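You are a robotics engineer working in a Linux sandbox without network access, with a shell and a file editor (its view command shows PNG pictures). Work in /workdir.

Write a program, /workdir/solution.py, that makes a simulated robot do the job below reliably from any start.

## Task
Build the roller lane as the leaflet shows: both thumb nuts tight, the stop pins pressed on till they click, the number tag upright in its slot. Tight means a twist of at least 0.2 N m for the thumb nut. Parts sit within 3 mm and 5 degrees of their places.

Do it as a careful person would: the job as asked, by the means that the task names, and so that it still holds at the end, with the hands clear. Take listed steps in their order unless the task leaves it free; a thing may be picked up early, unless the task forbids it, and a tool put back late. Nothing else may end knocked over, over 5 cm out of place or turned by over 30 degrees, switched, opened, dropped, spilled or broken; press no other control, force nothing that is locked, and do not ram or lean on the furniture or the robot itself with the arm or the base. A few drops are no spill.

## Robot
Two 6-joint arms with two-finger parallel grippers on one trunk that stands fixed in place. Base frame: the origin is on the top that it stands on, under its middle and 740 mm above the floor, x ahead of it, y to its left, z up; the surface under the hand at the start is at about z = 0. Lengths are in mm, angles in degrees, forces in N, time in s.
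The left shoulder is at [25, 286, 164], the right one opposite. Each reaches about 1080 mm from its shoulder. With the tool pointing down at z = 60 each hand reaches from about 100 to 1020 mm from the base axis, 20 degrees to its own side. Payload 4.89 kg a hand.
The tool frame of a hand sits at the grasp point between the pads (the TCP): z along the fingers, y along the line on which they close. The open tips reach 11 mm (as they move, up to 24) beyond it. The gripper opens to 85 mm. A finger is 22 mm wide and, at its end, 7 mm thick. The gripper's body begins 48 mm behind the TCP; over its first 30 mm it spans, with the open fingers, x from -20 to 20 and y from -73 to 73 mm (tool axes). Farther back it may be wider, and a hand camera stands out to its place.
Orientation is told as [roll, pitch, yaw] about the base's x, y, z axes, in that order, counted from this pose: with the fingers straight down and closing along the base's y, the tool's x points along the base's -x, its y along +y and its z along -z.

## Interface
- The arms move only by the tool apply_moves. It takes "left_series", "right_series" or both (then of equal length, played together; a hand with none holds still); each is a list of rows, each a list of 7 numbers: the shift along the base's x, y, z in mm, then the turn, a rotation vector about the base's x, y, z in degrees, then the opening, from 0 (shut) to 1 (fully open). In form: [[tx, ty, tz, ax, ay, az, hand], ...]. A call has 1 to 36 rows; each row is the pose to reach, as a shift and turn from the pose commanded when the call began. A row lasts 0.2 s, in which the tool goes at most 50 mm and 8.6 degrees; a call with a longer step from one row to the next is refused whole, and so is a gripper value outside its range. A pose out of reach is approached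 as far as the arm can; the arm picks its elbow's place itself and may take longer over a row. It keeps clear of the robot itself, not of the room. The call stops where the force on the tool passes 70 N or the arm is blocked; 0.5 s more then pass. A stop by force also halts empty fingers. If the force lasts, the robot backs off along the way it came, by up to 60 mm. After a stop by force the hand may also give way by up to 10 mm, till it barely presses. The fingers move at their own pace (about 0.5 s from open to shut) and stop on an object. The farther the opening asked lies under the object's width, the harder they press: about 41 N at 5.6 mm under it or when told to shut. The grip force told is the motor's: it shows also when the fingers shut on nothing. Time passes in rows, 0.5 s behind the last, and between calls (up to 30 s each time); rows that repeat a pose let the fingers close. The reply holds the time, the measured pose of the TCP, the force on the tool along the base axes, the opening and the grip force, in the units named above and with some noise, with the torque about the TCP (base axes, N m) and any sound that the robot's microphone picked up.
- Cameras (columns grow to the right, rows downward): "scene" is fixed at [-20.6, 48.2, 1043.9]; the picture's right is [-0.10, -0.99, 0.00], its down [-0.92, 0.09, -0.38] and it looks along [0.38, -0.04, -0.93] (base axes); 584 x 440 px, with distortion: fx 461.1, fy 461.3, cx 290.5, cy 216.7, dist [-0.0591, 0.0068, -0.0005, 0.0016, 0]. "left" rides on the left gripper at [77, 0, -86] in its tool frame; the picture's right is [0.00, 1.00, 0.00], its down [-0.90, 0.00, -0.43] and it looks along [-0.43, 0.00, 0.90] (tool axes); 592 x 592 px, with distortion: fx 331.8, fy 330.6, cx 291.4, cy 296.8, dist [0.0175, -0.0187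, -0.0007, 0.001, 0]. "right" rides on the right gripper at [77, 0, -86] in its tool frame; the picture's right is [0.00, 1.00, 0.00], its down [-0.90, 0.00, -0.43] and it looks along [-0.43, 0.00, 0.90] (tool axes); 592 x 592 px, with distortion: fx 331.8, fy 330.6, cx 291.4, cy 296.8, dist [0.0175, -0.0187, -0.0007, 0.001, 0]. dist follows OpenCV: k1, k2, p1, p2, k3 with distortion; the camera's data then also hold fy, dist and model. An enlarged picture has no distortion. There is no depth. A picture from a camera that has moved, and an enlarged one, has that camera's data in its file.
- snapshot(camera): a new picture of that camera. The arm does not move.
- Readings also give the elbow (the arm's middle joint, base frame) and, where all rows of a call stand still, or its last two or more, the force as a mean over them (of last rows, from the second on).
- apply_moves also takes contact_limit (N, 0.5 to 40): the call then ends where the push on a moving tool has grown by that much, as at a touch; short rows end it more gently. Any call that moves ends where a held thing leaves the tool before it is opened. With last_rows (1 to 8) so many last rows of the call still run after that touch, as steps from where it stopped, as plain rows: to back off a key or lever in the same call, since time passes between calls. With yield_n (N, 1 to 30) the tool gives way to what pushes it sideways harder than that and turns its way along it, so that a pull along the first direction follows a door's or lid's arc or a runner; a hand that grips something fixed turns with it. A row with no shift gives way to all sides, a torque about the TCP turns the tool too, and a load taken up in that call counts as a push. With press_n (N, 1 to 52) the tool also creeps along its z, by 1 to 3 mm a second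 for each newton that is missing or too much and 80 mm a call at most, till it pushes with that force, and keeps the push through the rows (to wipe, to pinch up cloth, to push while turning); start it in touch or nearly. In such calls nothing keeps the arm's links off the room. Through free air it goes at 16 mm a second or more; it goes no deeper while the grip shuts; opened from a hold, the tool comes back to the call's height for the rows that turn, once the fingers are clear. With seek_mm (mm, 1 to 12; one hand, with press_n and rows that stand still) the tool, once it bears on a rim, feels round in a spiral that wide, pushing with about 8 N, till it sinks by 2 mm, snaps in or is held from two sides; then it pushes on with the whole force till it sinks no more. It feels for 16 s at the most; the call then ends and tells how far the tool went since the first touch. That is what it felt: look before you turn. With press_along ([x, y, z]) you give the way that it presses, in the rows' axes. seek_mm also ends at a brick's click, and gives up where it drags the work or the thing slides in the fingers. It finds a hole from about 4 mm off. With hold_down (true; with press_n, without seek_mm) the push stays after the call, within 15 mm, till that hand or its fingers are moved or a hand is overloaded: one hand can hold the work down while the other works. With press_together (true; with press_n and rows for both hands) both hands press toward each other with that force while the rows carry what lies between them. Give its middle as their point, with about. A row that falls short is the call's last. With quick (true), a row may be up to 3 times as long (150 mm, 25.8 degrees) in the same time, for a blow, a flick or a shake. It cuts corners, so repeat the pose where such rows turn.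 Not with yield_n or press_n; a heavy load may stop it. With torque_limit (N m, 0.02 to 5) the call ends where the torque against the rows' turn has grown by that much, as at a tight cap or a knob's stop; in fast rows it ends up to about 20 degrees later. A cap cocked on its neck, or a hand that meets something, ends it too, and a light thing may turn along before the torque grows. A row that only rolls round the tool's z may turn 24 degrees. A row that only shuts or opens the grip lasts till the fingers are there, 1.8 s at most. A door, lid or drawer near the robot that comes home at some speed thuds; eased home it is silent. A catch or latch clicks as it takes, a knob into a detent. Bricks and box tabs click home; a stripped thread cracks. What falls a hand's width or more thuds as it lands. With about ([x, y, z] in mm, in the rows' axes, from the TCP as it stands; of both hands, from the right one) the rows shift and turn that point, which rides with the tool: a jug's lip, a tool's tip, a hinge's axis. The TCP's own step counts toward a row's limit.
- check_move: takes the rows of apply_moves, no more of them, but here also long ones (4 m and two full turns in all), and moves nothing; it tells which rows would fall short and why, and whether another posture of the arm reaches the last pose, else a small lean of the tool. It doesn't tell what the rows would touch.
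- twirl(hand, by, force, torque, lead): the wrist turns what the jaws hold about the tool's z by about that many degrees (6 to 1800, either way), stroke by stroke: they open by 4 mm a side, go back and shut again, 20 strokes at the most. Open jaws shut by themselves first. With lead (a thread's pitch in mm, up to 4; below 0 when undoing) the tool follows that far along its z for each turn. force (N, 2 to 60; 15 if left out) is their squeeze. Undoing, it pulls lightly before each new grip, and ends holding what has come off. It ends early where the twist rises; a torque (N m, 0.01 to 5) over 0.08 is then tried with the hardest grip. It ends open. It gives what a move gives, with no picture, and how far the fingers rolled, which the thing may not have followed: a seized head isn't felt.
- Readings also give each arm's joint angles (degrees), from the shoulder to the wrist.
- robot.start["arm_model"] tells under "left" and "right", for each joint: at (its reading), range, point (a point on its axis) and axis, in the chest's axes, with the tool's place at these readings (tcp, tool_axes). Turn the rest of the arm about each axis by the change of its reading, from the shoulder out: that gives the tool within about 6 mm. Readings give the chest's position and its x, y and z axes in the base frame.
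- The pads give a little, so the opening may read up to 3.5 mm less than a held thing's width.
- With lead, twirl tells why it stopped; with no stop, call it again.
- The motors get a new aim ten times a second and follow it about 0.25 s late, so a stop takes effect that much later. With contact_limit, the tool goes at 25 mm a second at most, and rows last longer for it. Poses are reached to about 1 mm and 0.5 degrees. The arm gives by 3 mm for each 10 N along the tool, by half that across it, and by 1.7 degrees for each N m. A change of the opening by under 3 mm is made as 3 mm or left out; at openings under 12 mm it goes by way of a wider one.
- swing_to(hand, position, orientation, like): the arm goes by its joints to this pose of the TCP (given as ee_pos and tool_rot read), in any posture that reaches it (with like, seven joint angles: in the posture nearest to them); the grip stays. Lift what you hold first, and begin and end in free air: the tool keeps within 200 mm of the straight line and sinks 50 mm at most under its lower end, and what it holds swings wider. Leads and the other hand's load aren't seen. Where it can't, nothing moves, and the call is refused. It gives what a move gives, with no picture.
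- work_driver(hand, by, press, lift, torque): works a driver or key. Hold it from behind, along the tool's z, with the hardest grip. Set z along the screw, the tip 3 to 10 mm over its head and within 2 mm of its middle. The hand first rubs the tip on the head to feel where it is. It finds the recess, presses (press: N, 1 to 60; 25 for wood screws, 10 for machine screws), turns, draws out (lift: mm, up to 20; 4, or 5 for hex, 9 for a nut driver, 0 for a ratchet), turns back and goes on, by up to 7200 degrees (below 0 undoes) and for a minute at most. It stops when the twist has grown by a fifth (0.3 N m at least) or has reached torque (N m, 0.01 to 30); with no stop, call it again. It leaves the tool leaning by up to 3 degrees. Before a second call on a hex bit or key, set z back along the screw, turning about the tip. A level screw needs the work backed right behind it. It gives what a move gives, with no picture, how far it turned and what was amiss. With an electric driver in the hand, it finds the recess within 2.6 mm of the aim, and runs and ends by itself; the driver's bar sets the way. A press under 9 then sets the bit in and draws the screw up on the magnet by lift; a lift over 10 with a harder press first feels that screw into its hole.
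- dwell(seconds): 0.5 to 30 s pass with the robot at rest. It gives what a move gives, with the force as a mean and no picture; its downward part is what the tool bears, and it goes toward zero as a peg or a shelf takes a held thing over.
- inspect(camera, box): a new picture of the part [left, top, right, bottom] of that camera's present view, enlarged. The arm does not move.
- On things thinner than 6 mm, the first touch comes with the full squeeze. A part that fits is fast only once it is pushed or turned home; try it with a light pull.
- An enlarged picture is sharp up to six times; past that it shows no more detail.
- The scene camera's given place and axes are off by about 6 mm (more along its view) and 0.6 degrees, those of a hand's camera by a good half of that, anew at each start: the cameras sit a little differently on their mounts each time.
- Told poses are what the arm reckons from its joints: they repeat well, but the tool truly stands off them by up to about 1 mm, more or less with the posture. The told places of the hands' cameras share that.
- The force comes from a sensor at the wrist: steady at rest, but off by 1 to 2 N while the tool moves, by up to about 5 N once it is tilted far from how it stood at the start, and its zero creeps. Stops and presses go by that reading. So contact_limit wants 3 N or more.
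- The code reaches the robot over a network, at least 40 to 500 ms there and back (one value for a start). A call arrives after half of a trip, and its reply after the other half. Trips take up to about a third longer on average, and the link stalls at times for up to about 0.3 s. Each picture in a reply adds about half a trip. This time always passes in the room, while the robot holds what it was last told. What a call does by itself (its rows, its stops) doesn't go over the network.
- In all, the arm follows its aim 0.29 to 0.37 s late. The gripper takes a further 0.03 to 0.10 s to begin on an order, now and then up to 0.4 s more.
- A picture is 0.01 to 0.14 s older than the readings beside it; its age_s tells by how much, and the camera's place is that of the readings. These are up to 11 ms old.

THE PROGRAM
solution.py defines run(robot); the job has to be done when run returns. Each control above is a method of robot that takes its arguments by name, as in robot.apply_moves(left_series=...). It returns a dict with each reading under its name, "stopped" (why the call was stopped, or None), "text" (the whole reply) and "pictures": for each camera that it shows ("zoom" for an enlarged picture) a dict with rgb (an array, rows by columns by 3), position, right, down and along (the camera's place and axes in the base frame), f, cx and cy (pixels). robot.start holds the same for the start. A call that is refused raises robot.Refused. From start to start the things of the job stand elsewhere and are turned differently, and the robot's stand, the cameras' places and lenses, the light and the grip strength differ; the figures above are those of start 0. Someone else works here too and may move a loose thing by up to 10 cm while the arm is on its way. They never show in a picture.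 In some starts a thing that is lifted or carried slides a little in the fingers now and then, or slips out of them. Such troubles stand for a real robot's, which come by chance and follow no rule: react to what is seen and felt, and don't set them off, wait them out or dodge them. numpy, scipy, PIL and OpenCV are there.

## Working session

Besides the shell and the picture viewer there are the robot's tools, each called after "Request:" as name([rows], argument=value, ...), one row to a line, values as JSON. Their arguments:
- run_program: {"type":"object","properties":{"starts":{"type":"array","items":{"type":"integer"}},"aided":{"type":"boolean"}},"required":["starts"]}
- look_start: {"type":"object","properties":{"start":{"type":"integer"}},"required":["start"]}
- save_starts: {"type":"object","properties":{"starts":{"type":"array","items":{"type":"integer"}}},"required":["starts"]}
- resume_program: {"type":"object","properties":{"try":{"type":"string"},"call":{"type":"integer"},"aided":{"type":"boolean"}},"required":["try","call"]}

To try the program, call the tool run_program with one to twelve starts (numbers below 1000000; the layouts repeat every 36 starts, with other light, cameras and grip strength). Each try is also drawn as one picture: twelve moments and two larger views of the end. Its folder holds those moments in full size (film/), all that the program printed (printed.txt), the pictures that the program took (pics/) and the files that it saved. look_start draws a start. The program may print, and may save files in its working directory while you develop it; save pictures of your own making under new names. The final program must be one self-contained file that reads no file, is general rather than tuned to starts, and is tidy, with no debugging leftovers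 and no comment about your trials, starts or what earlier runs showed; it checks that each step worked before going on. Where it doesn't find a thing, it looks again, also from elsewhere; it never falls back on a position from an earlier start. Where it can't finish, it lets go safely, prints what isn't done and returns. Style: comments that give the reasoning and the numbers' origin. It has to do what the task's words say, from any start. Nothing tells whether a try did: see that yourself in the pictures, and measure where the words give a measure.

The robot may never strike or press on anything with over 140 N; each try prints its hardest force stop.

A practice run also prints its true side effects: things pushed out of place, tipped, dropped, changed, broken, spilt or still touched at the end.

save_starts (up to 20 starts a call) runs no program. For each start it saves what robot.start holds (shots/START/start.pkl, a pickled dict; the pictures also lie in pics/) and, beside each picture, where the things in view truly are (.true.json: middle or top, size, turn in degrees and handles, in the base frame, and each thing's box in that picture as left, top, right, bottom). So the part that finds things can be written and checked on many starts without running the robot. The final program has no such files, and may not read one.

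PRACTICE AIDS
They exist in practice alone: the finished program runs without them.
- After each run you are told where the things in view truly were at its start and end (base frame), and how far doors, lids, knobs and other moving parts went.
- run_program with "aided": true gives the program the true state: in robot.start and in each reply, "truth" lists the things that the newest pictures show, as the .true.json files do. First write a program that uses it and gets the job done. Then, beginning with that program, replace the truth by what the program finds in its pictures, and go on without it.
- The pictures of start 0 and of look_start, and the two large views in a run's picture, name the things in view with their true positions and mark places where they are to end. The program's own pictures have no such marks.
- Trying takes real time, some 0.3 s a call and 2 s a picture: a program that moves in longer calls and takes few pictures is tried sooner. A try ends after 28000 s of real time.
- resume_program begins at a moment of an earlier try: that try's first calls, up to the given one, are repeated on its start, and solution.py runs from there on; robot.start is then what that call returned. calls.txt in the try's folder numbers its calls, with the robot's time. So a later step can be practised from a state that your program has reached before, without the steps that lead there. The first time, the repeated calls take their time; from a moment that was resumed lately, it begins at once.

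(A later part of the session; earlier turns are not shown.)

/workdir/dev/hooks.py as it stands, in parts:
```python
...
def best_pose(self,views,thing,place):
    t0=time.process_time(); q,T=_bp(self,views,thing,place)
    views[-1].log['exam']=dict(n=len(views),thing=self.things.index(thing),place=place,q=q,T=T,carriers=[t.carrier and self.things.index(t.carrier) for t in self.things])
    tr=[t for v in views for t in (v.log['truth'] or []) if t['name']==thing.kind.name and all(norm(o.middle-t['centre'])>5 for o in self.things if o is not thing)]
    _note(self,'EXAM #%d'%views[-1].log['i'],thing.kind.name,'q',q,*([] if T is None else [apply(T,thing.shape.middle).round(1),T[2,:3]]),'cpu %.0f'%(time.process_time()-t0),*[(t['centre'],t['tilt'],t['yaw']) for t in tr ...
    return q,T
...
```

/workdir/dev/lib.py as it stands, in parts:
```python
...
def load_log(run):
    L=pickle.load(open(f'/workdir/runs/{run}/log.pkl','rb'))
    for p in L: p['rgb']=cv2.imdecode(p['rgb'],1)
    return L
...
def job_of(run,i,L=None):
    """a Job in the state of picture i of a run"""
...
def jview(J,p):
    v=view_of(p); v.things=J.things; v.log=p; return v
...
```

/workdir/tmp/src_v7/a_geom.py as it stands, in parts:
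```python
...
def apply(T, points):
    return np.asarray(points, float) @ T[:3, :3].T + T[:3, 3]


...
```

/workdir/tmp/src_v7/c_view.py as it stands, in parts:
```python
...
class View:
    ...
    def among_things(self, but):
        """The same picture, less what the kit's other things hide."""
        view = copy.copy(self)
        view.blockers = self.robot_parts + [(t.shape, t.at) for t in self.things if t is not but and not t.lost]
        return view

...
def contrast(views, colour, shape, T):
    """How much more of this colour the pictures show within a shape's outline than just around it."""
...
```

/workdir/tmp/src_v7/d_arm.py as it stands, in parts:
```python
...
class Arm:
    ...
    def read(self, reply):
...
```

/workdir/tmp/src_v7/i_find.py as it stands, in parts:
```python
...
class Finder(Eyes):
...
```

View /workdir/tmp/pin.png

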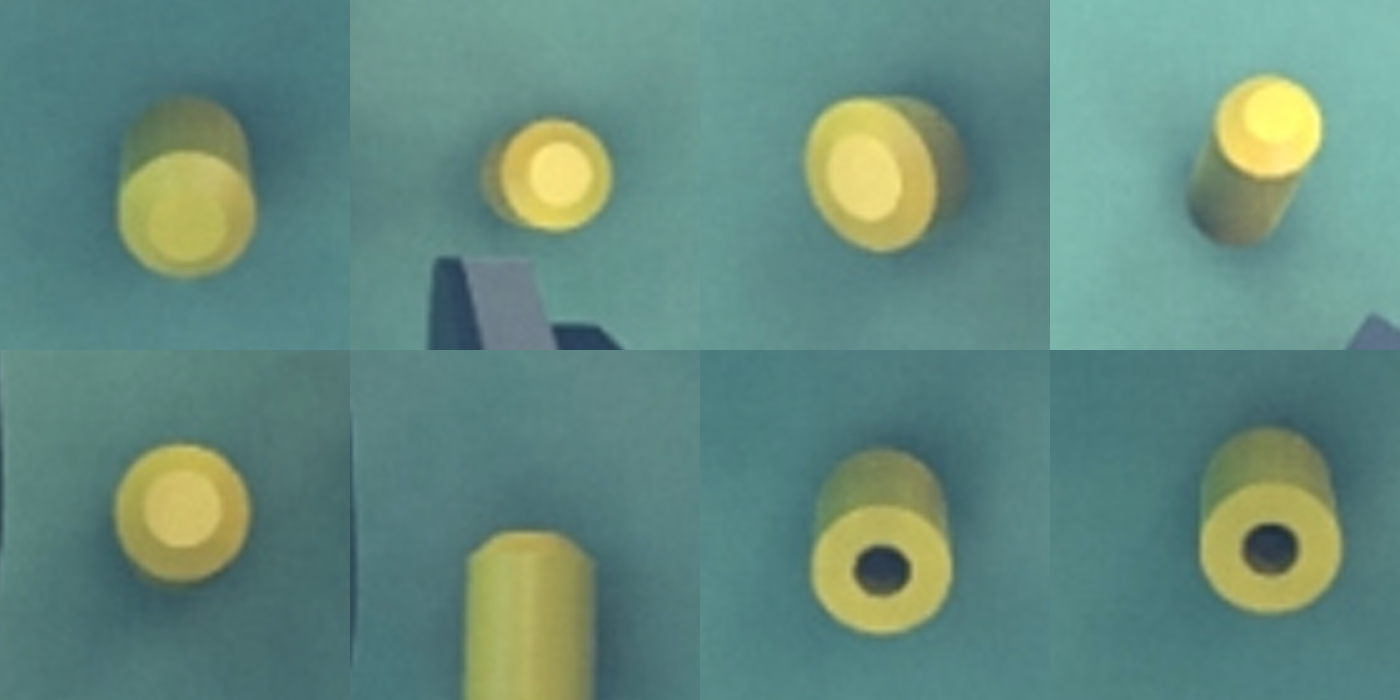

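```bash
cd /workdir && grep -h "press_on" runs/0*/notes.txt | awk '{print $5}' | sort | uniq -c; cat > dev/t53.py <<'EOF'
exec(open('/workdir/dev/lib.py').read())
run='051_start148'; i=63
L=load_log(run); J=job_of(run,i,L); e=L[i]['exam']; thing=J.things[e['thing']]
views=[jview(J,L[k]).among_things(but=thing) for k in range(i-e['n']+1,i+1)]
_r=Finder.right_way_up
def r(self,views,thing,T,q):
    R,q2=_r(self,views,thing,T,q)
    print(apply(R,thing.shape.middle).round(1),R[2,:3].round(2),'q %.2f'%q2,'contrast %.2f'%contrast(views,thing.kind.colour,thing.shape,R))
    return R,q2
Finder.right_way_up=r
print(J.best_pose(views,thing,e['place']))
EOF
python3 dev/t53.py; cat src/h_eyes.py
```

```text
      1 [
    124 snap
[356.5   4.2   9.8] [ 0.02 -0.    1.  ] q 0.85 contrast 0.71
[392.6 128.3  36.1] [0.1  0.25 0.96] q 0.30 contrast 0.61
[352.9   1.6   4. ] [0.   1.   0.02] q 0.33 contrast 0.56
[357.7   5.1   8.6] [-0.01  0.98  0.2 ] q 0.28 contrast 0.55
[355.5   6.4  10.7] [ 0.01  0.99 -0.15] q 0.31 contrast 0.53
[355.3   1.5   6.8] [0.03 0.99 0.11] q 0.26 contrast 0.57
[353.4   6.5   8.4] [0.02 0.99 0.12] q 0.20 contrast 0.52
[356.5   4.2   6.8] [ 0.02  0.01 -1.  ] q 0.89 contrast 0.71
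[392.9 129.   33.2] [ 0.1  -0.28 -0.96] q 0.35 contrast 0.61
(1.1003105374489908, array([[  1.  ,  -0.  ,   0.02, 356.31],
       [ -0.  ,  -1.  ,  -0.01,   4.26],
       [  0.02,   0.01,  -1.  ,  17.83],
       [  0.  ,   0.  ,   0.  ,   1.  ]]))


# ----------------------------------------------------------------------------------------------
# Finding and measuring things with the hands' cameras.
# ----------------------------------------------------------------------------------------------

# Overviews from 500 mm up, as the camera's x and y and the tool's yaw and pitch. Each shows the
# half of the table below it that the gripper doesn't hide; the second set fills in from other sides.
OVERVIEWS = [{"left": [(330, -100, -90, 25), (330, 200, -90, 25), (410, 330, 0, 22), (380, 250, 90, 25)],
              "right": [(340, -400, -90, 25), (340, -330, 90, 25), (330, 30, 90, 25)]},
             {"left": [(450, 100, 0, 22), (300, 100, 180, 22), (330, 380, -90, 25)],
              "right": [(340, -560, -90, 25), (410, -330, 0, 22), (450, -100, 0, 22), (300, -330, 180, 22)]}]

MID_TABLE = np.array([300.0, -200.0])  # the middle of the part of the table that the arms reach
EDGES_FIT = 0.35  # of a part that is there, half or more of the edges fit; of an empty place, a quarter


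def patches(views, kind, near, radius, taken, count):
    """(score, pose) for the places on the table whose colour and size best fit this kind of thing."""
    found = spot(views, kind.colour, kind.size, kind.level, near, radius, taken)
    return [(score, flat(x, y, 0, yaw)) for score, x, y, yaw in itertools.islice(found, count)]


def find_trough(views, trough, near, radius, taken):
    """(merit, pose) of the frame or the tray in overviews. A leaflet has the same size and many
    edges too, but only in the real thing do they fit sharply. Each view is fitted by itself, since
    the cameras may not be calibrated yet."""
    kind, shape, found = trough.kind, trough.shape, [(0, None)]
    ways = [turn(z=angle) @ pose(-shape.middle * EX) for angle in ((0, 180) if kind is LANE else (0,))]
    for (score, patch), way in itertools.product(patches(views, kind, near, radius, taken, 3), ways):
        T, _ = search(views, shape, patch @ way, (12, 12, 0, 0, 0, 3), (3, 3, 1, 1, 1, 1))
        fits = []
        for view in views:
            if len(view.visible_edges(shape, T)[0]) > len(shape.points) / 6:
                guess, _ = search([view], shape, T, (8, 8, 12, 0, 0, 1), (2, 2, 4, 1, 1, 1))
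                fits.append(fit([view], shape, guess, (3, 3, 5, 0.5, 0.5, 1), (3, 2, 1.5))[1])
        T, _ = fit(views, shape, T, (5, 5, 0, 0, 0, 2), (4, 3, 2))
        found.append(((score + np.mean(sorted(fits)[-2:] or 0)) / 2, T))
    return max(found, key=lambda trough: trough[0])


def level_at(thing, T):
    """Axes at the middle of a thing at pose T: upright, and along its own x or y, whichever lies flatter."""
    return flat(*apply(T, thing.shape.middle), yaw_of(T if abs(T[2, 0]) < 0.7 else T @ turn(z=90)))


class Eyes:
    def __init__(self, robot):
        self.robot = robot
        self.arms = [Arm(robot, "left"), Arm(robot, "right")]
        self.room = Room(self.arms)
        self.things = self.room.things
        self.frame = None
        self.arm = self.arms[1]  # the one at work; the other is parked

    def travel(self, arm, goal):
        """Through free air to a tool pose or a posture."""
        q = goal if goal.ndim == 1 else arm.joints(goal)[0]
        way = None if np.isnan(q).any() else self.room.route(arm, q)
        if way is None:
            raise Trouble(f"no free way for the {arm.name} arm")
        if not arm.swing(way):
            raise Trouble(f"the {arm.name} arm didn't arrive ({arm.stopped or 'a row fell short'})")

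    def park(self, arm):
        if np.abs(arm.q - arm.parked)[:5].max() > 3:
            self.travel(arm, np.r_[arm.parked[:5], arm.q[5]])

    def switch_to(self, arm):
        self.park(next(a for a in self.arms if a is not arm))
        self.arm = arm

    def look(self, arm):
        if arm.thing:
            arm.thing.at = arm.at @ arm.held
        picture = self.robot.snapshot(camera=arm.name)["pictures"][arm.name]
        blockers = [(hand_shape(arm.opening), arm.at)] + [(OVERHANG, pose(a.base)) for a in self.arms]
        blockers += [rod_shape(*rod) for rod in POST + [rod for a in self.arms for rod in a.links(a.q)[1]]]
        return View(picture, arm.mount_error, arm.table, blockers, arm.mat, self.things)

    def overviews(self, places):
        views = []
        for arm in self.arms:
            self.switch_to(arm)
            own = []
            for x, y, yaw, pitch in places[arm.name]:
                axes = tool_axes(yaw, pitch)
                try:
                    self.travel(arm, pose((x, y, 500) - axes @ arm.camera[:3, 3], axes))
                except Trouble:
                    continue
                own.append(self.look(arm))
            if own and arm.mat is None:
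                arm.mat = mat_colour(own)
            for view in own:
                view.mat = arm.mat
            views += own
        return views

    def survey(self):
        for arm in self.arms:
            arm.go(raised(arm.at, max(440 - arm.at[2, 3], 0)), opening=0)
        views = []
        # A part in the open scores 0.5 to 0.9. With all views taken, less will do.
        for places, least in zip(OVERVIEWS, (0.45, 0.2)):
            views += self.overviews(places)
            missing = self.find_kit(views, least)
            if not missing:
                self.room.map_out(views)
                return
        raise Trouble("not found: " + ", ".join(missing))

    def find_kit(self, views, least):
        """Find all things of the kit in overviews; returns the names of those that aren't there."""
        self.things.clear()
        for trough in (Thing(LANE), Thing(ROLLER_TRAY)):
            merit, trough.at = find_trough(views, trough, MID_TABLE, 700, self.things)
            if merit < least + 0.2:
                return [trough.kind.name]
            self.things.append(trough)
        self.frame, tray = self.things
        missing = []
        for kind, count in ((HOLDER, 1), (READER, 1), (RAIL, 2), (BAR, 1), (NUT, 2), (PIN, 2)):
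            best = patches(views, kind, self.frame.middle, 650, self.things, count)
            found = [T for score, T in best if score > least]
            self.things += [Thing(kind, T) for T in found]
            missing += [kind.name] * (count - len(found))
        if not missing:
            self.fill(next(t for t in self.things if t.kind is HOLDER), [(TAG, *seats_in(HOLDER, TAG))])
            slots = seats_in(ROLLER_TRAY, ROLLER)
            darkest = np.argmax([share(views, "black", BRAKE.shape, tray.at @ slot) for slot in slots])
            self.fill(tray, [(BRAKE if k == darkest else ROLLER, slot) for k, slot in enumerate(slots)])
        return missing

    def fill(self, carrier, contents):
        for kind, place in contents:
            self.things.append(Thing(kind, carrier.at @ place))
            self.things[-1].carrier = carrier

    def shift_with_contents(self, carrier, T):
        for thing in self.things:
            if thing.carrier is carrier:
                thing.at = T @ inv(carrier.at) @ thing.at
        carrier.at = T

    def around(self, arm, target, distance, count):
        """Postures, turned far from each other, that show the target well clear of the fingers."""
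        sight = arm.camera[:3, :3] @ unit(np.array([0, -0.3, 1]))  # a third of the way up from the middle
        axes = np.array([tool_axes(yaw, pitch) for pitch in (-10, 10, 30) for yaw in range(0, 360, 15)])
        postures = arm.joints([pose(target - Q @ (arm.camera[:3, 3] + distance * sight), Q) for Q in axes])
        free = np.flatnonzero(~np.isnan(postures).any(1))
        if len(free):
            free = free[(self.room.clearance(arm, postures[free], arm.asked, arm.load) > (12, 30, 30)).all(1)]
        postures, axes = postures[free], axes[free].reshape(-1, 9)
        chosen = [np.argmin(norm(postures - arm.q))] if len(free) else []
        while len(chosen) < min(count, len(free)):
            chosen.append(np.argmax(np.min([norm(axes - axes[k]) for k in chosen], 0)))
        return sorted(postures[chosen], key=lambda q: q[5])

    def look_around(self, target, distance, count):
        """Pictures of the target from different sides, from farther off where the room is tight."""
        for farther in (0, 60, 120):
            postures = self.around(self.arm, target, distance + farther, count)
            if len(postures) == count:
                break
        views = []
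        for q in postures:
            try:
                self.travel(self.arm, q)
            except Trouble:
                continue
            views.append(self.look(self.arm))
        return views

    def calibrate(self):
        """The camera sits some mm off its told place. That shifts the frame differently in pictures
        from different sides, so five of them give both the camera's true place and the frame's."""
        shape, views, matches = self.frame.shape, [], []
        for view in self.look_around(apply(self.frame.at, (-30, 0, 30)), 270, 5):
            view = view.among_things(but=self.frame)
            T, _ = search([view], shape, self.frame.at, (15, 15, 20, 0, 0, 2), (3, 3, 4, 1, 1, 1))
            T, quality = fit([view], shape, T, (4, 4, 6, 0.5, 0.5, 1), (3, 2, 1.2, 0.8))
            if quality > EDGES_FIT:
                views.append(view)
                matches.append(view.match(shape, T, 1.0))
        if len(views) < 3:
            self.frame.lost = True
            raise Trouble("the frame isn't where it was")

        def misses(values):
            for view in views:
                view.at = view.told @ nudge(values[:6])
            return np.concatenate([v.misses(m, self.frame.at @ nudge(values[6:])) for v, m in zip(views, matches)])

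        values = np.zeros(12)
        for reach in (30, 10, 3, 2, 1.5, 1):
            weights = np.concatenate([m[3] for m in matches])
            values = settle(misses, weights, values, (4, 4, 8, 0.5, 0.5, 0.5, 8, 8, 1, 0.15, 0.15, 2), reach / 3)
            misses(values)
            if reach < 10:
                matches = [view.match(shape, self.frame.at @ nudge(values[6:]), reach / 2) for view in views]
        T = self.frame.at @ nudge(values[6:])
        self.arm.calibrate(nudge(values[:6]), T[2, 3])
        self.shift_with_contents(self.frame, flat(*T[:2, 3], 0, yaw_of(T)))

    def measure(self, view, thing, T, span, spin):
        """The pose of a thing that rests near T, by its edges, and the share of them that fit."""
        spin = 0 if thing.kind.round and abs(T[2, 2]) > 0.9 else spin
        views = [view.among_things(but=thing)]
        guesses = [T]
        # The second search is for a long thing whose end was hidden before.
        for spans in ((span, span, 0, 0, 0, spin), (0, round(thing.shape.high[1] / 2), 0, 0, 0, 0)):
            guesses.append(search(views, thing.shape, guesses[-1], spans, np.ones(6), level_at(thing, guesses[-1]))[0])
        fits = [fit(views, thing.shape, G, (2, 2, 0.5, 0, 0, spin / 2), about=level_at(thing, G)) for G in guesses]
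        # Parallel edges can fit about as well some mm aside, so a farther search has to do clearly better.
        return fits[np.argmax([quality - 0.03 * k for k, (_, quality) in enumerate(fits)])]

    def recognise(self, view, thing, T, span, spin):
        """Take the thing to rest near T if both its edges and its colour are there."""
        T, quality = self.measure(view, thing, T, span, spin)
        if quality < EDGES_FIT or not coloured([view.among_things(but=thing)], thing.kind, T):
            return False
        self.shift_with_contents(thing, T)
        return True

    def locate(self, view, thing):
        """Measure a thing where it should be, after what it sits in."""
        if thing.carrier:
            self.locate(view, thing.carrier)
        if self.recognise(view, thing, thing.at, *((5, 2) if thing.carrier or thing.examined else (12, 12))):
            return
        if not thing.examined:  # several pictures are surer than one
            thing.lost = True
            raise Trouble(f"the {thing.kind.name} isn't where it was")

    def locate_frame(self, view):
        T, quality = self.measure(view, self.frame, flat(*self.frame.at[:2, 3], 0, yaw_of(self.frame.at)), 4, 1)
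        if quality < EDGES_FIT:
            self.frame.lost = True
            raise Trouble("the frame isn't where it was")
        self.shift_with_contents(self.frame, T)

    def in_hand(self, view, thing):
        """Measure the held thing. It mostly sits as it lay, give or take some mm along its length;
        only a clearly better fit shows that it has slid down or swivelled between the pads."""
        arm, shape = self.arm, thing.shape
        pads = arm.at @ shift(z=tip_depth(arm.opening) - 7)
        lengthwise = pose(pads[:3, 3], np.c_[unit(np.cross(pads[:3, 1], EZ)), pads[:3, 1], EZ])
        lengthwise[:3, 2] = np.cross(lengthwise[:3, 0], lengthwise[:3, 1])
        best = (arm.at @ arm.held, -1.0)
        for spans, step, spread in (((6, 2, 0, 0, 0, 0), 0.5, (1, 1, 0.3, 0.1, 0.3, 0.3)),
                                    ((8, 0, 8, 0, 14, 0), 1, (1.5, 1, 1.5, 0.1, 2, 0.3)),
                                    ((shape.high[1] + HALF_FINGER, 0, 0, 0, 0, 0), 1, (1, 1, 1, 0.1, 1, 0.3))):
            T, _ = search([view], shape, best[0], spans, np.full(6, step), lengthwise)
            found = fit([view], shape, T, spread, about=lengthwise)
            if found[1] > best[1] + 0.1:
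                best = found
        if best[1] < EDGES_FIT:
            raise Trouble("it doesn't show in the fingers as it should")
        thing.at = best[0]
        arm.held = inv(arm.at) @ thing.at
```

```bash
cd /workdir && grep -l "'exam'" dev/*.py; grep -h "EXAM" runs/0*/notes.txt | grep -v "number tag" | cut -c1-150 | sed 's/^ *\[[^]]*\] //' | sort -k3,4 | head -100; cat src/c_view.py | sed -n 1,400p | grep -n "def " ; nproc
```

```text
dev/hooks.py
dev/ov3.py
dev/t25.py
dev/t26.py
dev/t27.py
dev/t28.py
dev/t29.py
dev/t30.py
dev/t31.py
dev/t33.py
dev/t52.py
dev/t53.py
EXAM #22 brake roller q 0.57 [ 353.3 -311.4   24.5] [0. 0. 1.] cpu 10 ([354.0, -312.0, 24.0], 73, -96.0)
EXAM #22 brake roller q 0.59 [ 226.8 -435.9   34.2] [-0.   -0.02  1.  ] cpu 9 ([226.0, -436.0, 35.0], 5, -111.0)
EXAM #101 guide rail q 0 cpu 7
EXAM #101 guide rail q 0 cpu 8
EXAM #105 guide rail q 0.3 [209.9 107.1  42.8] [-0.28 -0.03  0.96] cpu 11
EXAM #111 guide rail q 0.28 [270.4 139.5  50.6] [ 0.2  -0.04  0.98] cpu 9
EXAM #114 guide rail q 0 cpu 8
EXAM #115 guide rail q 0.49 [217.9 131.5  50.8] [-1.    0.03 -0.04] cpu 11
EXAM #117 guide rail q 0 cpu 8
EXAM #118 guide rail q 0.28 [222.7  72.6  47.3] [-0.28  0.01  0.96] cpu 7
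EXAM #121 guide rail q 0 cpu 6
EXAM #131 guide rail q 0.33 [219.2 124.2  43.3] [-0.52  0.04  0.85] cpu 12
EXAM #134 guide rail q 0.29 [222.9  75.6  46.4] [-0.43  0.04  0.9 ] cpu 11
EXAM #137 guide rail q 0 cpu 6
EXAM #15 guide rail q 1.14 [386.2  69.4   6.4] [-0.01  0.    1.  ] cpu 12
EXAM #15 guide rail q 1.2 [407.1 131.5   6.4] [-0.  0.  1.] cpu 12
EXAM #19 guide rail q 0.96 [193.  107.5   5.6] [-0.26  0.    0.97] cpu 9
EXAM #23 guide rail q 1.11 [175.6 107.4   6.5] [-0.01 -0.    1.  ] cpu 12
EXAM #36 guide rail q 1.15 [426.2 -79.    6.4] [ 0.02 -0.    1.  ] cpu 13
EXAM #36 guide rail q 1.21 [379.   48.1   7.2] [0.03 0.   1.  ] cpu 13
EXAM #39 guide rail q 1.13 [325.3 -28.6   6.8] [-0.  0.  1.] cpu 17
EXAM #39 guide rail q 1.23 [425.3  23.8   7. ] [-0.03  0.    1.  ] cpu 14
EXAM #42 guide rail q 1.15 [ 609.6 -286.7    7. ] [0.02 0.   1.  ] cpu 11
EXAM #55 guide rail q 0.96 [443.4  41.5   5.9] [-1.   -0.    0.01] cpu 23 ([443.0, 40.0, 7.0], 0, -90.0)
EXAM #77 guide rail q 1.24 [248.6 126.6   7. ] [0.03 0.   1.  ] cpu 12
EXAM #78 guide rail q 1.21 [194.8 106.9   6.2] [-0. -0.  1.] cpu 12
EXAM #81 guide rail q 1.19 [249.7 127.1   6.4] [0. 0. 1.] cpu 12
EXAM #82 guide rail q 0.63 [198.9 100.    6.6] [-0.97  0.01 -0.22] cpu 13
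EXAM #85 guide rail q 0.28 [262.  118.9  43.3] [-0.31  0.03  0.95] cpu 17
EXAM #92 guide rail q 0.56 [197.6 131.   41.4] [0.08 0.02 1.  ] cpu 13
EXAM #95 guide rail q 0.25 [271.1 141.8  56.8] [ 0.17 -0.05  0.98] cpu 13
EXAM #95 guide rail q 0.38 [212.2 123.4  45.5] [-0.04 -0.01  1.  ] cpu 12
EXAM #98 guide rail q 0.28 [263.1  66.5  46.7] [ 0. -0.  1.] cpu 14
EXAM #98 guide rail q 0.4 [214.8  89.   47.3] [-0.07 -0.    1.  ] cpu 12
EXAM #15 lane roller q 0.63 [191.5 104.9  11.5] [-0.    0.03  1.  ] cpu 14
EXAM #15 lane roller q 0.67 [244.8 126.7  11.4] [-0.   -0.01  1.  ] cpu 12
EXAM #21 lane roller q 0.77 [ 218.5 -490.    24.8] [0.   0.01 1.  ] cpu 7 ([219.0, -490.0, 24.0], 45, -98.0)
EXAM #25 lane roller q 0.63 [244.6 126.7  11.7] [0.   0.02 1.  ] cpu 11
EXAM #25 lane roller q 0.64 [191.3 106.2  11.2] [-0.   -0.04  1.  ] cpu 11
EXAM #27 lane roller q 0.9 [ 270.  -424.5   23.4] [0.   0.01 1.  ] cpu 9
EXAM #27 lane roller q 0.92 [ 385.1 -437.    24.2] [-0.    0.02  1.  ] cpu 23
EXAM #28 lane roller q 0.23 [317.5 576.5  10.5] [-0.   -0.03  1.  ] cpu 3
EXAM #28 lane roller q 0.42 [308.7 624.   10.3] [-0.   -0.04  1.  ] cpu 5
EXAM #29 lane roller q 0.49 [280.6 192.8  42.9] [ 0.   -0.1   0.99] cpu 12 ([281.0, 192.0, 43.0], 18, -87.0)
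EXAM #29 lane roller q 0.72 [ 275.2 -276.8   24.3] [-0.   -0.01  1.  ] cpu 11 ([275.0, -277.0, 24.0], 45, -108.0)
EXAM #29 lane roller q 0.92 [ 292.5 -168.8   24. ] [-0.    0.01  1.  ] cpu 11
EXAM #30 lane roller q 0.93 [ 363.5 -244.9   24.1] [-0.    0.01  1.  ] cpu 14
EXAM #31 lane roller q 0.23 [286.1 574.9   8.5] [-0.   -0.02  1.  ] cpu 3
EXAM #34 lane roller q 0.75 [244.4 126.7  11.7] [-0.   -0.01  1.  ] cpu 11
EXAM #34 lane roller q 0.77 [ 332.8 -309.    11.6] [-0.   -0.01  1.  ] cpu 21
EXAM #36 lane roller q 0.51 [412.6 625.8   8.7] [-0.    0.03  1.  ] cpu 7
EXAM #38 lane roller q 0.7 [239.9 126.8  11.4] [ 0.   -0.01  1.  ] cpu 12
EXAM #39 lane roller q 0.58 [ 360.8 -235.2   31.1] [ 0.   -0.01  1.  ] cpu 13 ([361.0, -236.0, 31.0], 2, -96.0)
EXAM #39 lane roller q 0.88 [191.4 106.8  11.1] [-0.   -0.02  1.  ] cpu 14
EXAM #40 lane roller q 0.94 [ 317.  -245.9   28.4] [-0.   -0.18  0.98] cpu 22
EXAM #42 lane roller q 0.61 [231.4 126.7  11.1] [ 0.   -0.01  1.  ] cpu 11
EXAM #42 lane roller q 0.86 [ 294.3 -159.2   27.3] [-0.   -0.04  1.  ] cpu 11
EXAM #43 lane roller q 0.73 [187.5 106.1  11.3] [-0.    0.01  1.  ] cpu 11
EXAM #47 lane roller q 0.63 [179.  105.   11.3] [-0.  0.  1.] cpu 10
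EXAM #52 lane roller q 0.7 [231.5 126.9  10.9] [-0.   -0.03  1.  ] cpu 12
EXAM #56 lane roller q 0.65 [214.6 126.   11.3] [-0. -0.  1.] cpu 14
EXAM #57 lane roller q 0.76 [178.6 104.6  10.9] [ 0.   -0.03  1.  ] cpu 14
EXAM #61 lane roller q 0.67 [161.6 103.2  10.4] [ 0.   -0.01  1.  ] cpu 11
EXAM #66 lane roller q 0.83 [214.6 126.3  10.2] [-0.   -0.04  1.  ] cpu 12
EXAM #70 lane roller q 0.7 [215.7 126.4  11.3] [-0.  0.  1.] cpu 10
EXAM #71 lane roller q 0.82 [161.5 103.9  11. ] [ 0.   -0.02  1.  ] cpu 13
EXAM #5 stop bar q 1.17 [551.7 236.7   6. ] [-0.08  0.    1.  ] cpu 18 ([552.0, 237.0, 6.0], 0, 127.0)
EXAM #50 stop bar q 1.15 [344.4  89.5  35. ] [-0.04 -0.01  1.  ] cpu 15
EXAM #61 stop bar q 0.95 [173.8 156.5  36.2] [-0.02  0.    1.  ] cpu 8 ([175.0, 157.0, 36.0], 180, -88.0)
EXAM #64 stop bar q 0.82 [ 44.8 124.8   6.3] [ 0. -0.  1.] cpu 10 ([44.0, 124.0, 6.0], 0, 23.0)
EXAM #100 stop pin q 0.67 [289.9  49.2   8.8] [0.06 1.   0.01] cpu 3 ([290.0, 49.0, 8.0], 89, 171.0)
EXAM #100 stop pin q 0.74 [275.2 455.6   8.4] [-0.09  0.99  0.05] cpu 3 ([276.0, 454.0, 8.0], 89, -115.0)
EXAM #108 stop pin q 0.62 [262.  292.6   7.9] [-0.06  1.   -0.05] cpu 3 ([262.0, 292.0, 8.0], 89, -103.0)
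EXAM #112 stop pin q 0.64 [463.7 556.6   8.7] [0.09 0.99 0.05] cpu 3 ([463.0, 557.0, 8.0], 89, -80.0)
EXAM #116 stop pin q 0.65 [463.4 557.1   8.5] [-0.07  0.99  0.08] cpu 3 ([463.0, 557.0, 8.0], 89, -80.0)
EXAM #120 stop pin q 0.64 [463.3 556.9   8.5] [-0.06  1.    0.07] cpu 2 ([463.0, 557.0, 8.0], 89, -80.0)
EXAM #124 stop pin q 0.64 [463.4 557.    8.4] [-0.07  1.    0.07] cpu 3 ([463.0, 557.0, 8.0], 89, -80.0)
EXAM #128 stop pin q 0.66 [463.4 556.9   8.3] [-0.05  1.    0.07] cpu 3 ([463.0, 557.0, 8.0], 89, -80.0)
EXAM #132 stop pin q 0.65 [463.4 556.8   8.5] [-0.06  0.99  0.08] cpu 3 ([463.0, 557.0, 8.0], 89, -80.0)
EXAM #136 stop pin q 0.67 [463.7 557.    8.4] [-0.07  1.    0.04] cpu 3 ([463.0, 557.0, 8.0], 89, -80.0)
EXAM #63 stop pin q 1.1 [356.5   4.2   6.8] [ 0.02  0.01 -1.  ] cpu 7
EXAM #68 stop pin q 0.76 [457.6 365.1   8. ] [-0.08  1.    0.03] cpu 3 ([458.0, 365.0, 8.0], 89, -95.0)
EXAM #71 stop pin q 0.58 [193.7 217.1   8. ] [-0.08  0.99  0.1 ] cpu 3 ([193.0, 216.0, 8.0], 89, 39.0)
EXAM #72 stop pin q 0.67 [133.7 124.9  49.9] [0.05 1.   0.04] cpu 2 ([135.0, 125.0, 50.0], 89, 69.0)
EXAM #78 stop pin q 0.61 [130.5 202.7   7.8] [0.09 0.99 0.07] cpu 2 ([130.0, 202.0, 8.0], 90, -105.0)
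EXAM #80 stop pin q 0.69 [83.3 17.8  8.1] [-0.04  1.   -0.01] cpu 2 ([84.0, 17.0, 8.0], 88, 0.0)
EXAM #84 stop pin q 0.57 [276.1 455.    8.4] [0.11 0.99 0.03] cpu 3 ([276.0, 454.0, 8.0], 88, -115.0)
EXAM #88 stop pin q 0.69 [276.  455.1   7.6] [-0.02  1.    0.06] cpu 2 ([276.0, 454.0, 8.0], 89, -115.0)
EXAM #91 stop pin q 0.75 [269.5 106.8   9.5] [ 0.07  1.   -0.04] cpu 2 ([270.0, 107.0, 8.0], 89, 101.0)
EXAM #92 stop pin q 0.73 [275.6 455.2   7.4] [-0.06  1.    0.06] cpu 3 ([276.0, 454.0, 8.0], 89, -115.0)
EXAM #95 stop pin q 0.63 [ 235.4 -209.4   14.7] [-0.    1.   -0.01] cpu 3 ([236.0, -209.0, 15.0], 90, 88.0)
EXAM #96 stop pin q 0.71 [275.3 455.6   8.2] [-0.07  1.    0.05] cpu 2 ([276.0, 454.0, 8.0], 89, -115.0)
EXAM #76 tag holder q 0.81 [316.8 280.4   9.7] [ 0.01 -0.    1.  ] cpu 4
EXAM #15 tag reader q 0.68 [202.1 -39.3  17.4] [-0.06 -0.02  1.  ] cpu 6 ([202.0, -40.0, 18.0], 11, 93.0)
EXAM #15 tag reader q 0.83 [354.  419.8   4.6] [-0.05  0.05  1.  ] cpu 4 ([355.0, 419.0, 8.0], 0, -178.0)
EXAM #15 tag reader q 1.12 [341.6 144.7   7.6] [-0.01 -0.    1.  ] cpu 4
EXAM #15 tag reader q 1.17 [136.1  96.9   7.6] [0.   0.01 1.  ] cpu 8
EXAM #16 tag reader q 0.97 [211.8  98.7  17.8] [0.   0.13 0.99] cpu 5
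EXAM #15 thumb nut q 0.63 [553.9 246.8   9.1] [-0.03 -0.02 -1.  ] cpu 5 ([554.0, 246.0, 9.0], 180, -83.0)
EXAM #15 thumb nut q 0.71 [522.4 122.7  10. ] [-0.01  0.04 -1.  ] cpu 5 ([523.0, 123.0, 9.0], 180, 153.0)
14:    def __init__(self, picture, mount_error=np.eye(4), table=0.0, robot_parts=(), mat=None, things=()):
29:    def eye(self):
32:    def among_things(self, but):
38:    def lens(self, q):
48:    def project(self, points):
51:    def rays(self, pixels):
56:    def on_level(self, pixels, z):
60:    def shows(self, points, border=4):
68:    def behind(self, solids, points):
75:    def slopes(self, blur):
84:    def edge_strength(self, pixels, normals, blur):
91:    def own_edges(self, shape, T):
101:    def visible_edges(self, shape, T):
107:    def match(self, shape, T, reach):
126:    def misses(self, match, T):
131:    def colour(self, name):
153:    def lookup(self, colours, points):
164:def ramp(x, zero, one):
168:def log_colours(rgb):
172:def mat_colour(views):
179:def share(views, colour, shape, T):
187:def coloured(views, kind, T):
193:def contrast(views, colour, shape, T):
206:def search(views, shape, T, spans, steps, about=None):
229:def settle(misses, weights, guess, spread, scale):
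243:def fit(views, shape, T, spread, reaches=(1.5, 1, 0.7), about=None):
251:        def misses(six):
261:def spot(views, colour, size, level, near, radius, taken):
2
```

```bash
cd /workdir && cat dev/t33.py; sed -n 125,205p src/c_view.py; grep -H "EXAM" runs/0*/notes.txt | grep "nut\|pin" | sed 's/notes.txt: *\[[^]]*\]//' | awk '{print $1}' | uniq -c; grep -H "EXAM" runs/0*/notes.txt | grep "nut" | sed 's/notes.txt: *\[[^]]*\]//' | cut -c1-150
```

```text
exec(open('/workdir/dev/lib.py').read())
run='029_start7'; L=load_log(run)
for i in (30,33,40,55,69,89):
    p=L[i]
    if 'exam' not in p: continue
    e=p['exam']; tr={tuple(t['centre']):(t['tilt'],t['yaw']) for x in L[i-2:i+1] for t in x['truth'] or [] if t['name']=='thumb nut'}
    print(i,e['place'],tr,[(T[:3,3].round(),pl) for n,T,pl in p['things'] if n=='thumb nut'],p['lost'])

    def misses(self, match, T):
        """How far (mm) the matched edges lie from those of the shape at pose T."""
        points, pixels, normals, _, per_mm = match
        return ((self.project(apply(T, points)) - pixels) * normals).sum(1) / per_mm

    def colour(self, name):
        """How well each pixel fits this colour of the kit, from 0 to 1.

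        Logarithms less those of the mat cancel the light and the camera's cast. In `green` the mat
        then lies at 0, greys near -0.14, blue at -0.33, red at -0.45 and yellow at 0.3; in `red`
        greys lie at 0.3, orange at 0.7 and red at 1.1."""
        if self._colours is None:
            r, g, b = cv2.split(log_colours(self.rgb) - self.mat)
            green, red = g - 0.3 * r - 0.7 * b, r - g
            mat = ramp(abs(green - 0.01), 0.11, 0.07) * ramp(red, 0.24, 0.16) * ramp(abs(g + 0.2), 0.6, 0.5)
            grey = (1 - mat) * ramp(green, 0.1, 0.05) * ramp(red, 0.6, 0.5)
            colours = {
                "mat": mat, "solid": 1 - mat, "light": g,
                "black": grey * ramp(g, -0.05, -0.25) * ramp(b, 0.1, -0.1),
                "white": grey * ramp(g, -0.05, 0.2) * ramp(green, -0.32, -0.26),
                "yellow": ramp(green, 0.07, 0.15) * ramp(red, 0.05, 0.15),
                "orange": ramp(red, 0.42, 0.55) * ramp(green, -0.34, -0.26) * ramp(green, 0.14, 0.06),
                "red": ramp(red, 0.5, 0.7) * ramp(green, -0.2, -0.3),
                "blue": ramp(green, -0.2, -0.27) * ramp(red, 0.5, 0.35) * ramp(b, -0.3, -0.1)}
            self._colours = {key: image.astype(np.float16) for key, image in colours.items()}
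        return self._colours[name].astype(np.float32)

    def lookup(self, colours, points):
        """These colours' shares at points (rows by columns by 3), and whether the robot lets them be seen."""
        if self._clear is None:
            pixels = np.stack(np.meshgrid(*(np.arange(2.0, n, 4) for n in self.size)), -1)
            clear = ~self.behind(self.robot_parts, self.on_level(pixels.reshape(-1, 2), 0)).reshape(pixels.shape[:2])
            self._clear = cv2.resize(cv2.erode(clear.astype(np.float32), None), tuple(self.size))
        at = self.project(points).astype(np.float32)
        seen = cv2.remap(self._clear, at, None, cv2.INTER_LINEAR)
        return np.array([cv2.remap(self.colour(c), at, None, cv2.INTER_LINEAR) * seen for c in colours] + [seen])


def ramp(x, zero, one):
    return np.clip((x - zero) / (one - zero), 0, 1)


def log_colours(rgb):
    return np.log(cv2.GaussianBlur(rgb.astype(np.float32), (0, 0), 0.8) + 5)


def mat_colour(views):
    """The mat is the greenest third of what these overviews show above the fingers."""
    pixels = np.vstack([log_colours(v.rgb)[:v.size[1] // 2:4, ::4].reshape(-1, 3) for v in views])
    green = pixels @ (-0.3, 1, -0.7)
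    return np.median(pixels[green > np.percentile(green, 70)], 0)


def share(views, colour, shape, T):
    """The share of this colour where the pictures show the core of a shape."""
    points = apply(T, shape.core)
    pixels = [view.project(points[view.shows(points)]).round().astype(int) for view in views]
    found = np.concatenate([view.colour(colour)[p[:, 1], p[:, 0]] for view, p in zip(views, pixels)])
    return found.sum() / max(len(found), 10)


def coloured(views, kind, T):
    """Whether the colour is right, where it tells anything: a holder shows its contents, and a
    standing tag's faces take on the colour of the mat."""
    return kind.holds or kind is TAG or share(views, kind.colour, kind.shape, T) > 0.4


def contrast(views, colour, shape, T):
    """How much more of this colour the pictures show within a shape's outline than just around it."""
    found = []
    for view in views:
        if view.shows(apply(T, shape.core)).mean() > 0.3:
            outline = cv2.convexHull(view.project(apply(T, shape.points)).round().astype(np.int32))
            inside = cv2.fillConvexPoly(np.zeros(view.rgb.shape[:2], np.uint8), outline, 1)
            around = cv2.dilate(inside, None, iterations=8) - cv2.dilate(inside, None, iterations=2)
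            image = view.colour(colour)
            found.append(cv2.mean(image, inside)[0] - cv2.mean(image, around)[0])
    return sum(found) / max(len(found), 2)


      3 runs/027_start17/
      3 runs/027_start19/
     17 runs/029_start1/
     17 runs/029_start4/
     26 runs/029_start7/
      1 runs/051_start148/
runs/027_start17/ EXAM #54 thumb nut q 0.59 [137.4 -39.7  68.1] [ 0.05 -0.01  1.  ] cpu 9 ([137.0, -40.0, 68.0], 0, 113.0)
runs/027_start19/ EXAM #49 thumb nut q 0.65 [514.6 293.1   9.1] [ 0.01 -0.06  1.  ] cpu 6 ([516.0, 294.0, 9.0], 0, 160.0)
runs/029_start1/ EXAM #15 thumb nut q 0.63 [553.9 246.8   9.1] [-0.03 -0.02 -1.  ] cpu 5 ([554.0, 246.0, 9.0], 180, -83.0)
runs/029_start1/ EXAM #19 thumb nut q 0.65 [180.6 -70.6   9.5] [-0.02  0.07 -1.  ] cpu 6 ([181.0, -71.0, 9.0], 180, -162.0)
runs/029_start1/ EXAM #30 thumb nut q 0.61 [111.1 -71.5  13. ] [ 0.14  0.03 -0.99] cpu 3 ([109.0, -74.0, 9.0], 180, -39.0)
runs/029_start1/ EXAM #39 thumb nut q 0.54 [518.9 311.6  14.4] [-0.    1.    0.03] cpu 5 ([519.0, 311.0, 13.0], 90, 150.0)
runs/029_start1/ EXAM #49 thumb nut q 0.54 [519.1 311.8  14.4] [0.01 1.   0.02] cpu 4 ([519.0, 311.0, 13.0], 90, 150.0)
runs/029_start1/ EXAM #52 thumb nut q 0.29 [567.5 650.9  13.2] [ 0.01  0.98 -0.2 ] cpu 5 ([519.0, 311.0, 13.0], 90, 150.0)
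runs/029_start1/ EXAM #55 thumb nut q 0.42 [567.2 670.   13.1] [ 0.01  0.99 -0.12] cpu 4 ([519.0, 311.0, 13.0], 90, 150.0)
runs/029_start1/ EXAM #58 thumb nut q 0.29 [ 262.5 -302.3   41.8] [ 0.14  0.99 -0.04] cpu 6 ([519.0, 311.0, 13.0], 90, 150.0)
runs/029_start1/ EXAM #61 thumb nut q 0.27 [390.3 105.7  15.6] [-0.15  0.89  0.44] cpu 5 ([519.0, 311.0, 13.0], 90, 150.0)
runs/029_start1/ EXAM #64 thumb nut q 0.34 [ 320.7 -225.2   23.2] [-0.25  0.78  0.57] cpu 5 ([519.0, 311.0, 13.0], 90, 150.0)
runs/029_start1/ EXAM #70 thumb nut q 0.63 [514.5 337.9  11.8] [-0.22  0.54  0.81] cpu 4 ([515.0, 337.0, 11.0], 37, -72.0)
runs/029_start4/ EXAM #15 thumb nut q 0.71 [522.4 122.7  10. ] [-0.01  0.04 -1.  ] cpu 5 ([523.0, 123.0, 9.0], 180, 153.0)
runs/029_start4/ EXAM #19 thumb nut q 0.75 [223.  101.3   9.5] [-0.1  -0.06 -0.99] cpu 6 ([224.0, 101.0, 9.0], 180, 27.0)
runs/029_start4/ EXAM #26 thumb nut q 0.29 [  31.  -218.1   22. ] [-0.29 -0.22  0.93] cpu 5 ([21.0, -221.0, 16.0], 180, 15.0)
runs/029_start4/ EXAM #36 thumb nut q 0.4 [ 672.3 -777.6   11.1] [-0.    1.   -0.02] cpu 8 ([21.0, -221.0, 16.0], 180, 15.0)
runs/029_start4/ EXAM #39 thumb nut q 0.29 [ 676.2 -778.8   -1.7] [-0.42  0.9  -0.12] cpu 10 ([21.0, -221.0, 16.0], 180, 15.0)
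runs/029_start4/ EXAM #42 thumb nut q 0.36 [ 337.8 -537.6   30. ] [0.   1.   0.04] cpu 8 ([21.0, -221.0, 16.0], 180, 15.0)
runs/029_start4/ EXAM #45 thumb nut q 0.07 [ 133.8 -307.1    5.3] [ 0.13  0.98 -0.15] cpu 3 ([21.0, -221.0, 16.0], 180, 15.0)
runs/029_start4/ EXAM #48 thumb nut q 0.74 [  20.9 -221.5   16.1] [-0.   -0.01 -1.  ] cpu 4 ([21.0, -221.0, 16.0], 180, 15.0)
runs/029_start4/ EXAM #62 thumb nut q 0.44 [471.5 116.9  12.8] [ 0.01  1.   -0.02] cpu 6 ([473.0, 117.0, 13.0], 90, -55.0)
runs/029_start4/ EXAM #72 thumb nut q 0.36 [386.4  72.3  57.4] [ 0.26  0.95 -0.19] cpu 4 ([473.0, 117.0, 13.0], 90, -55.0)
runs/029_start4/ EXAM #75 thumb nut q 0.46 [ 738.9 -743.4   11.8] [ 0.15  0.94 -0.31] cpu 8 ([473.0, 117.0, 13.0], 90, -55.0)
runs/029_start4/ EXAM #78 thumb nut q 0.42 [ 358.8 -547.1   31.1] [0.01 1.   0.03] cpu 6 ([473.0, 117.0, 13.0], 90, -55.0)
runs/029_start4/ EXAM #81 thumb nut q 0.25 [ 242.2 -309.3   31.2] [0.28 0.9  0.34] cpu 4 ([473.0, 117.0, 13.0], 90, -55.0)
runs/029_start4/ EXAM #84 thumb nut q 0 cpu 3 ([473.0, 117.0, 13.0], 90, -55.0)
runs/029_start7/ EXAM #15 thumb nut q 0.73 [300.7 115.   16.9] [-0.19  0.52  0.83] cpu 6 ([300.0, 114.0, 18.0], 37, -125.0)
runs/029_start7/ EXAM #19 thumb nut q 0.63 [120.3  93.3   8.8] [-0.   -0.04 -1.  ] cpu 6 ([121.0, 93.0, 9.0], 180, 55.0)
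runs/029_start7/ EXAM #25 thumb nut q 0.7 [93.8 33.5  8.8] [ 0.03  0.01 -1.  ] cpu 5 ([94.0, 33.0, 9.0], 180, 162.0)
runs/029_start7/ EXAM #30 thumb nut q 0.46 [172.3  58.5  11. ] [ 0.16  0.98 -0.1 ] cpu 4 ([177.0, 59.0, 13.0], 90, -150.0)
runs/029_start7/ EXAM #40 thumb nut q 0.37 [292.7 117.   35.1] [ 0.06 -0.01 -1.  ] cpu 5 ([177.0, 59.0, 13.0], 90, -150.0)
runs/029_start7/ EXAM #43 thumb nut q 0.28 [104.2 366.   12.5] [0.28 0.94 0.21] cpu 4 ([177.0, 59.0, 13.0], 90, -150.0)
runs/029_start7/ EXAM #46 thumb nut q 0.44 [132.1 415.9  13. ] [-0.    1.    0.05] cpu 4 ([177.0, 59.0, 13.0], 90, -150.0)
runs/029_start7/ EXAM #49 thumb nut q 0.39 [ 369.8 -324.1   46.5] [ 0.14  0.99 -0.07] cpu 8 ([177.0, 59.0, 13.0], 90, -150.0)
runs/029_start7/ EXAM #52 thumb nut q 0.34 [306.7 118.4  36.6] [-0.03  1.    0.01] cpu 7 ([177.0, 59.0, 13.0], 90, -150.0)
runs/029_start7/ EXAM #55 thumb nut q 0.34 [303.4 105.1  31.2] [-0.16 -0.31 -0.94] cpu 5 ([177.0, 59.0, 13.0], 90, -150.0)
runs/029_start7/ EXAM #59 thumb nut q 0.54 [175.6  59.6  14.7] [ 0.    1.   -0.01] cpu 5 ([176.0, 59.0, 13.0], 90, -153.0)
runs/029_start7/ EXAM #69 thumb nut q 0.37 [175.3  63.5  13. ] [0.17 0.38 0.91] cpu 4 ([176.0, 59.0, 13.0], 90, -153.0)
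runs/029_start7/ EXAM #77 thumb nut q 0 cpu 2 ([176.0, 59.0, 13.0], 90, -153.0)
runs/029_start7/ EXAM #80 thumb nut q 0.38 [112.1 370.9  16.8] [-0.15  0.96 -0.24] cpu 4 ([176.0, 59.0, 13.0], 90, -153.0)
runs/029_start7/ EXAM #83 thumb nut q 0.28 [ 293.6 -324.8   22.9] [-0.02  1.   -0.09] cpu 6 ([176.0, 59.0, 13.0], 90, -153.0)
runs/029_start7/ EXAM #86 thumb nut q 0.31 [306.7 114.7  32.1] [-0.32  0.1   0.94] cpu 5 ([176.0, 59.0, 13.0], 90, -153.0)
runs/029_start7/ EXAM #89 thumb nut q 0.35 [302.3 110.   24.1] [0.12 0.48 0.87] cpu 4 ([176.0, 59.0, 13.0], 90, -153.0)
runs/029_start7/ EXAM #94 thumb nut q 0.62 [ 422.5 -180.    10.9] [ 0.06  0.06 -1.  ] cpu 5 ([421.0, -180.0, 9.0], 180, 18.0)
```

```bash
cd /workdir && sed -n '293,400p' src/k_job.py; ls dev/x*.py; cat dev/x8.py; sed -n 56,74p src/c_view.py
```

```text
    def step(self, kind, place):
        for _ in range(ATTEMPTS):
            try:
                self.regroup()
                for thing in self.things:
                    if thing.kind is kind and self.in_place(thing, place):
                        # From now on it is part of the frame, whose own edges the parts mostly hide.
                        self.frame.shape = self.frame.shape.joined(thing.shape, place)
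                        self.things.remove(thing)
                        return
                plan = self.choose(kind, place)
                if plan.final:
                    end = inv(self.frame.at) @ plan.end
                    self.pick(plan)
                    self.put(end, plan.stroke)
                elif plan.grip.width:
                    self.pick(plan)
                    self.set_down(plan.end)
                else:
                    self.drag(plan)
            except Hopeless:
                raise
            except Trouble as trouble:
                print(f"{kind.name}: {trouble}")
        raise Trouble(f"the {kind.name} wouldn't go into its place")

    def withdraw(self):
        """Lay down what a hand still holds, and draw both arms back."""
        for thing in self.things:
            thing.lost = False
        for action in (self.regroup, *(lambda arm=arm: self.park(arm) for arm in self.arms)):
            try:
                action()
            except (Trouble, self.robot.Refused) as trouble:
                print(f"While withdrawing: {trouble}")


def run(robot):
    job, done = Job(robot), 0
    try:
        job.survey()
        for kind, place in STEPS:
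            job.step(kind, place)
            done += 1
    except (Trouble, robot.Refused) as trouble:
        print(f"Stopped: {trouble}")
    job.withdraw()
    undone = job.faults + [f"{kind.name} not fitted" for kind, _ in STEPS[done:]]
    print("Not done: " + "; ".join(undone) if undone else "The lane is built.")
dev/x1.py
dev/x2.py
dev/x3.py
dev/x4.py
dev/x5.py
dev/x6.py
dev/x7.py
dev/x8.py
def _run(robot):
    """go on from a moment of a failed try, with the nut in the right hand"""
    rb=pickle.load(open('/workdir/shots/22/start.pkl','rb'))
    now=dict(robot.start); robot.start=rb
    job=Job(robot)
    import sys
    g={}; exec(open('/workdir/dev/lib.py').read(),g)
    L=g['load_log']('044_start130'); J=g['job_of']('044_start130',43,L)
    job.room.wall,job.room.table=J.room.wall,J.room.table; job.room.set_heights(J.room.heights)
    K={k.name:k for k in (LANE,ROLLER_TRAY,HOLDER,READER,BRAKE,ROLLER,RAIL,NUT,BAR,PIN,TAG)}
    job.things[:]=[Thing(K[t.kind.name],t.at) for t in J.things]; job.frame=job.things[0]
    for k,p in STEPS[:10]: job.frame.shape=job.frame.shape.joined(k.shape,p)
    next(t for t in job.things if t.kind is TAG).carrier=next(t for t in job.things if t.kind is HOLDER)
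    for a,b in zip(job.arms,J.arms):
        a.mat,a.parked=b.mat,b.parked
        if a.name=='right': a.mount_error,a.table,a.calibrated=b.mount_error,b.table,True
        a.read(now); a.aim=a.at; a.asked=0
    arm=job.arm=job.arms[1]; nut=next(t for t in job.things if t.kind is NUT)
    arm.thing,arm.grip=nut,upright_grips(NUT)[0]; arm.held=inv(arm.grip.tool)
    arm.go(raised(arm.aim,30),step=10)
    job.put(inv(job.frame.at)@flat(*apply(job.frame.at,(0,64,54)),yaw_of(arm.at@arm.held)),135)
    job.step(*STEPS[10])
    job.withdraw(); print(job.faults)
    def on_level(self, pixels, z):
        rays = self.rays(pixels)
        return self.eye + rays * ((z - self.eye[2]) / np.minimum(rays[:, 2], -1e-3))[:, None]

    def shows(self, points, border=4):
        """Which points lie in the picture with no known thing in front of them."""
        q = apply(inv(self.at), points)
        pixels = self.lens(q)
        seen = (q[:, 2] > 30) & (pixels > border).all(1) & (pixels < self.size - 1 - border).all(1)
        seen[seen] = ~self.behind(self.blockers, points[seen])
        return seen

    def behind(self, solids, points):
        hidden = np.zeros(len(points), bool)
        for shape, T in solids:
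            back = inv(T)
            hidden[~hidden] = shape.hides(apply(back, points[~hidden]), apply(back, self.eye), 0.5)
        return hidden
```

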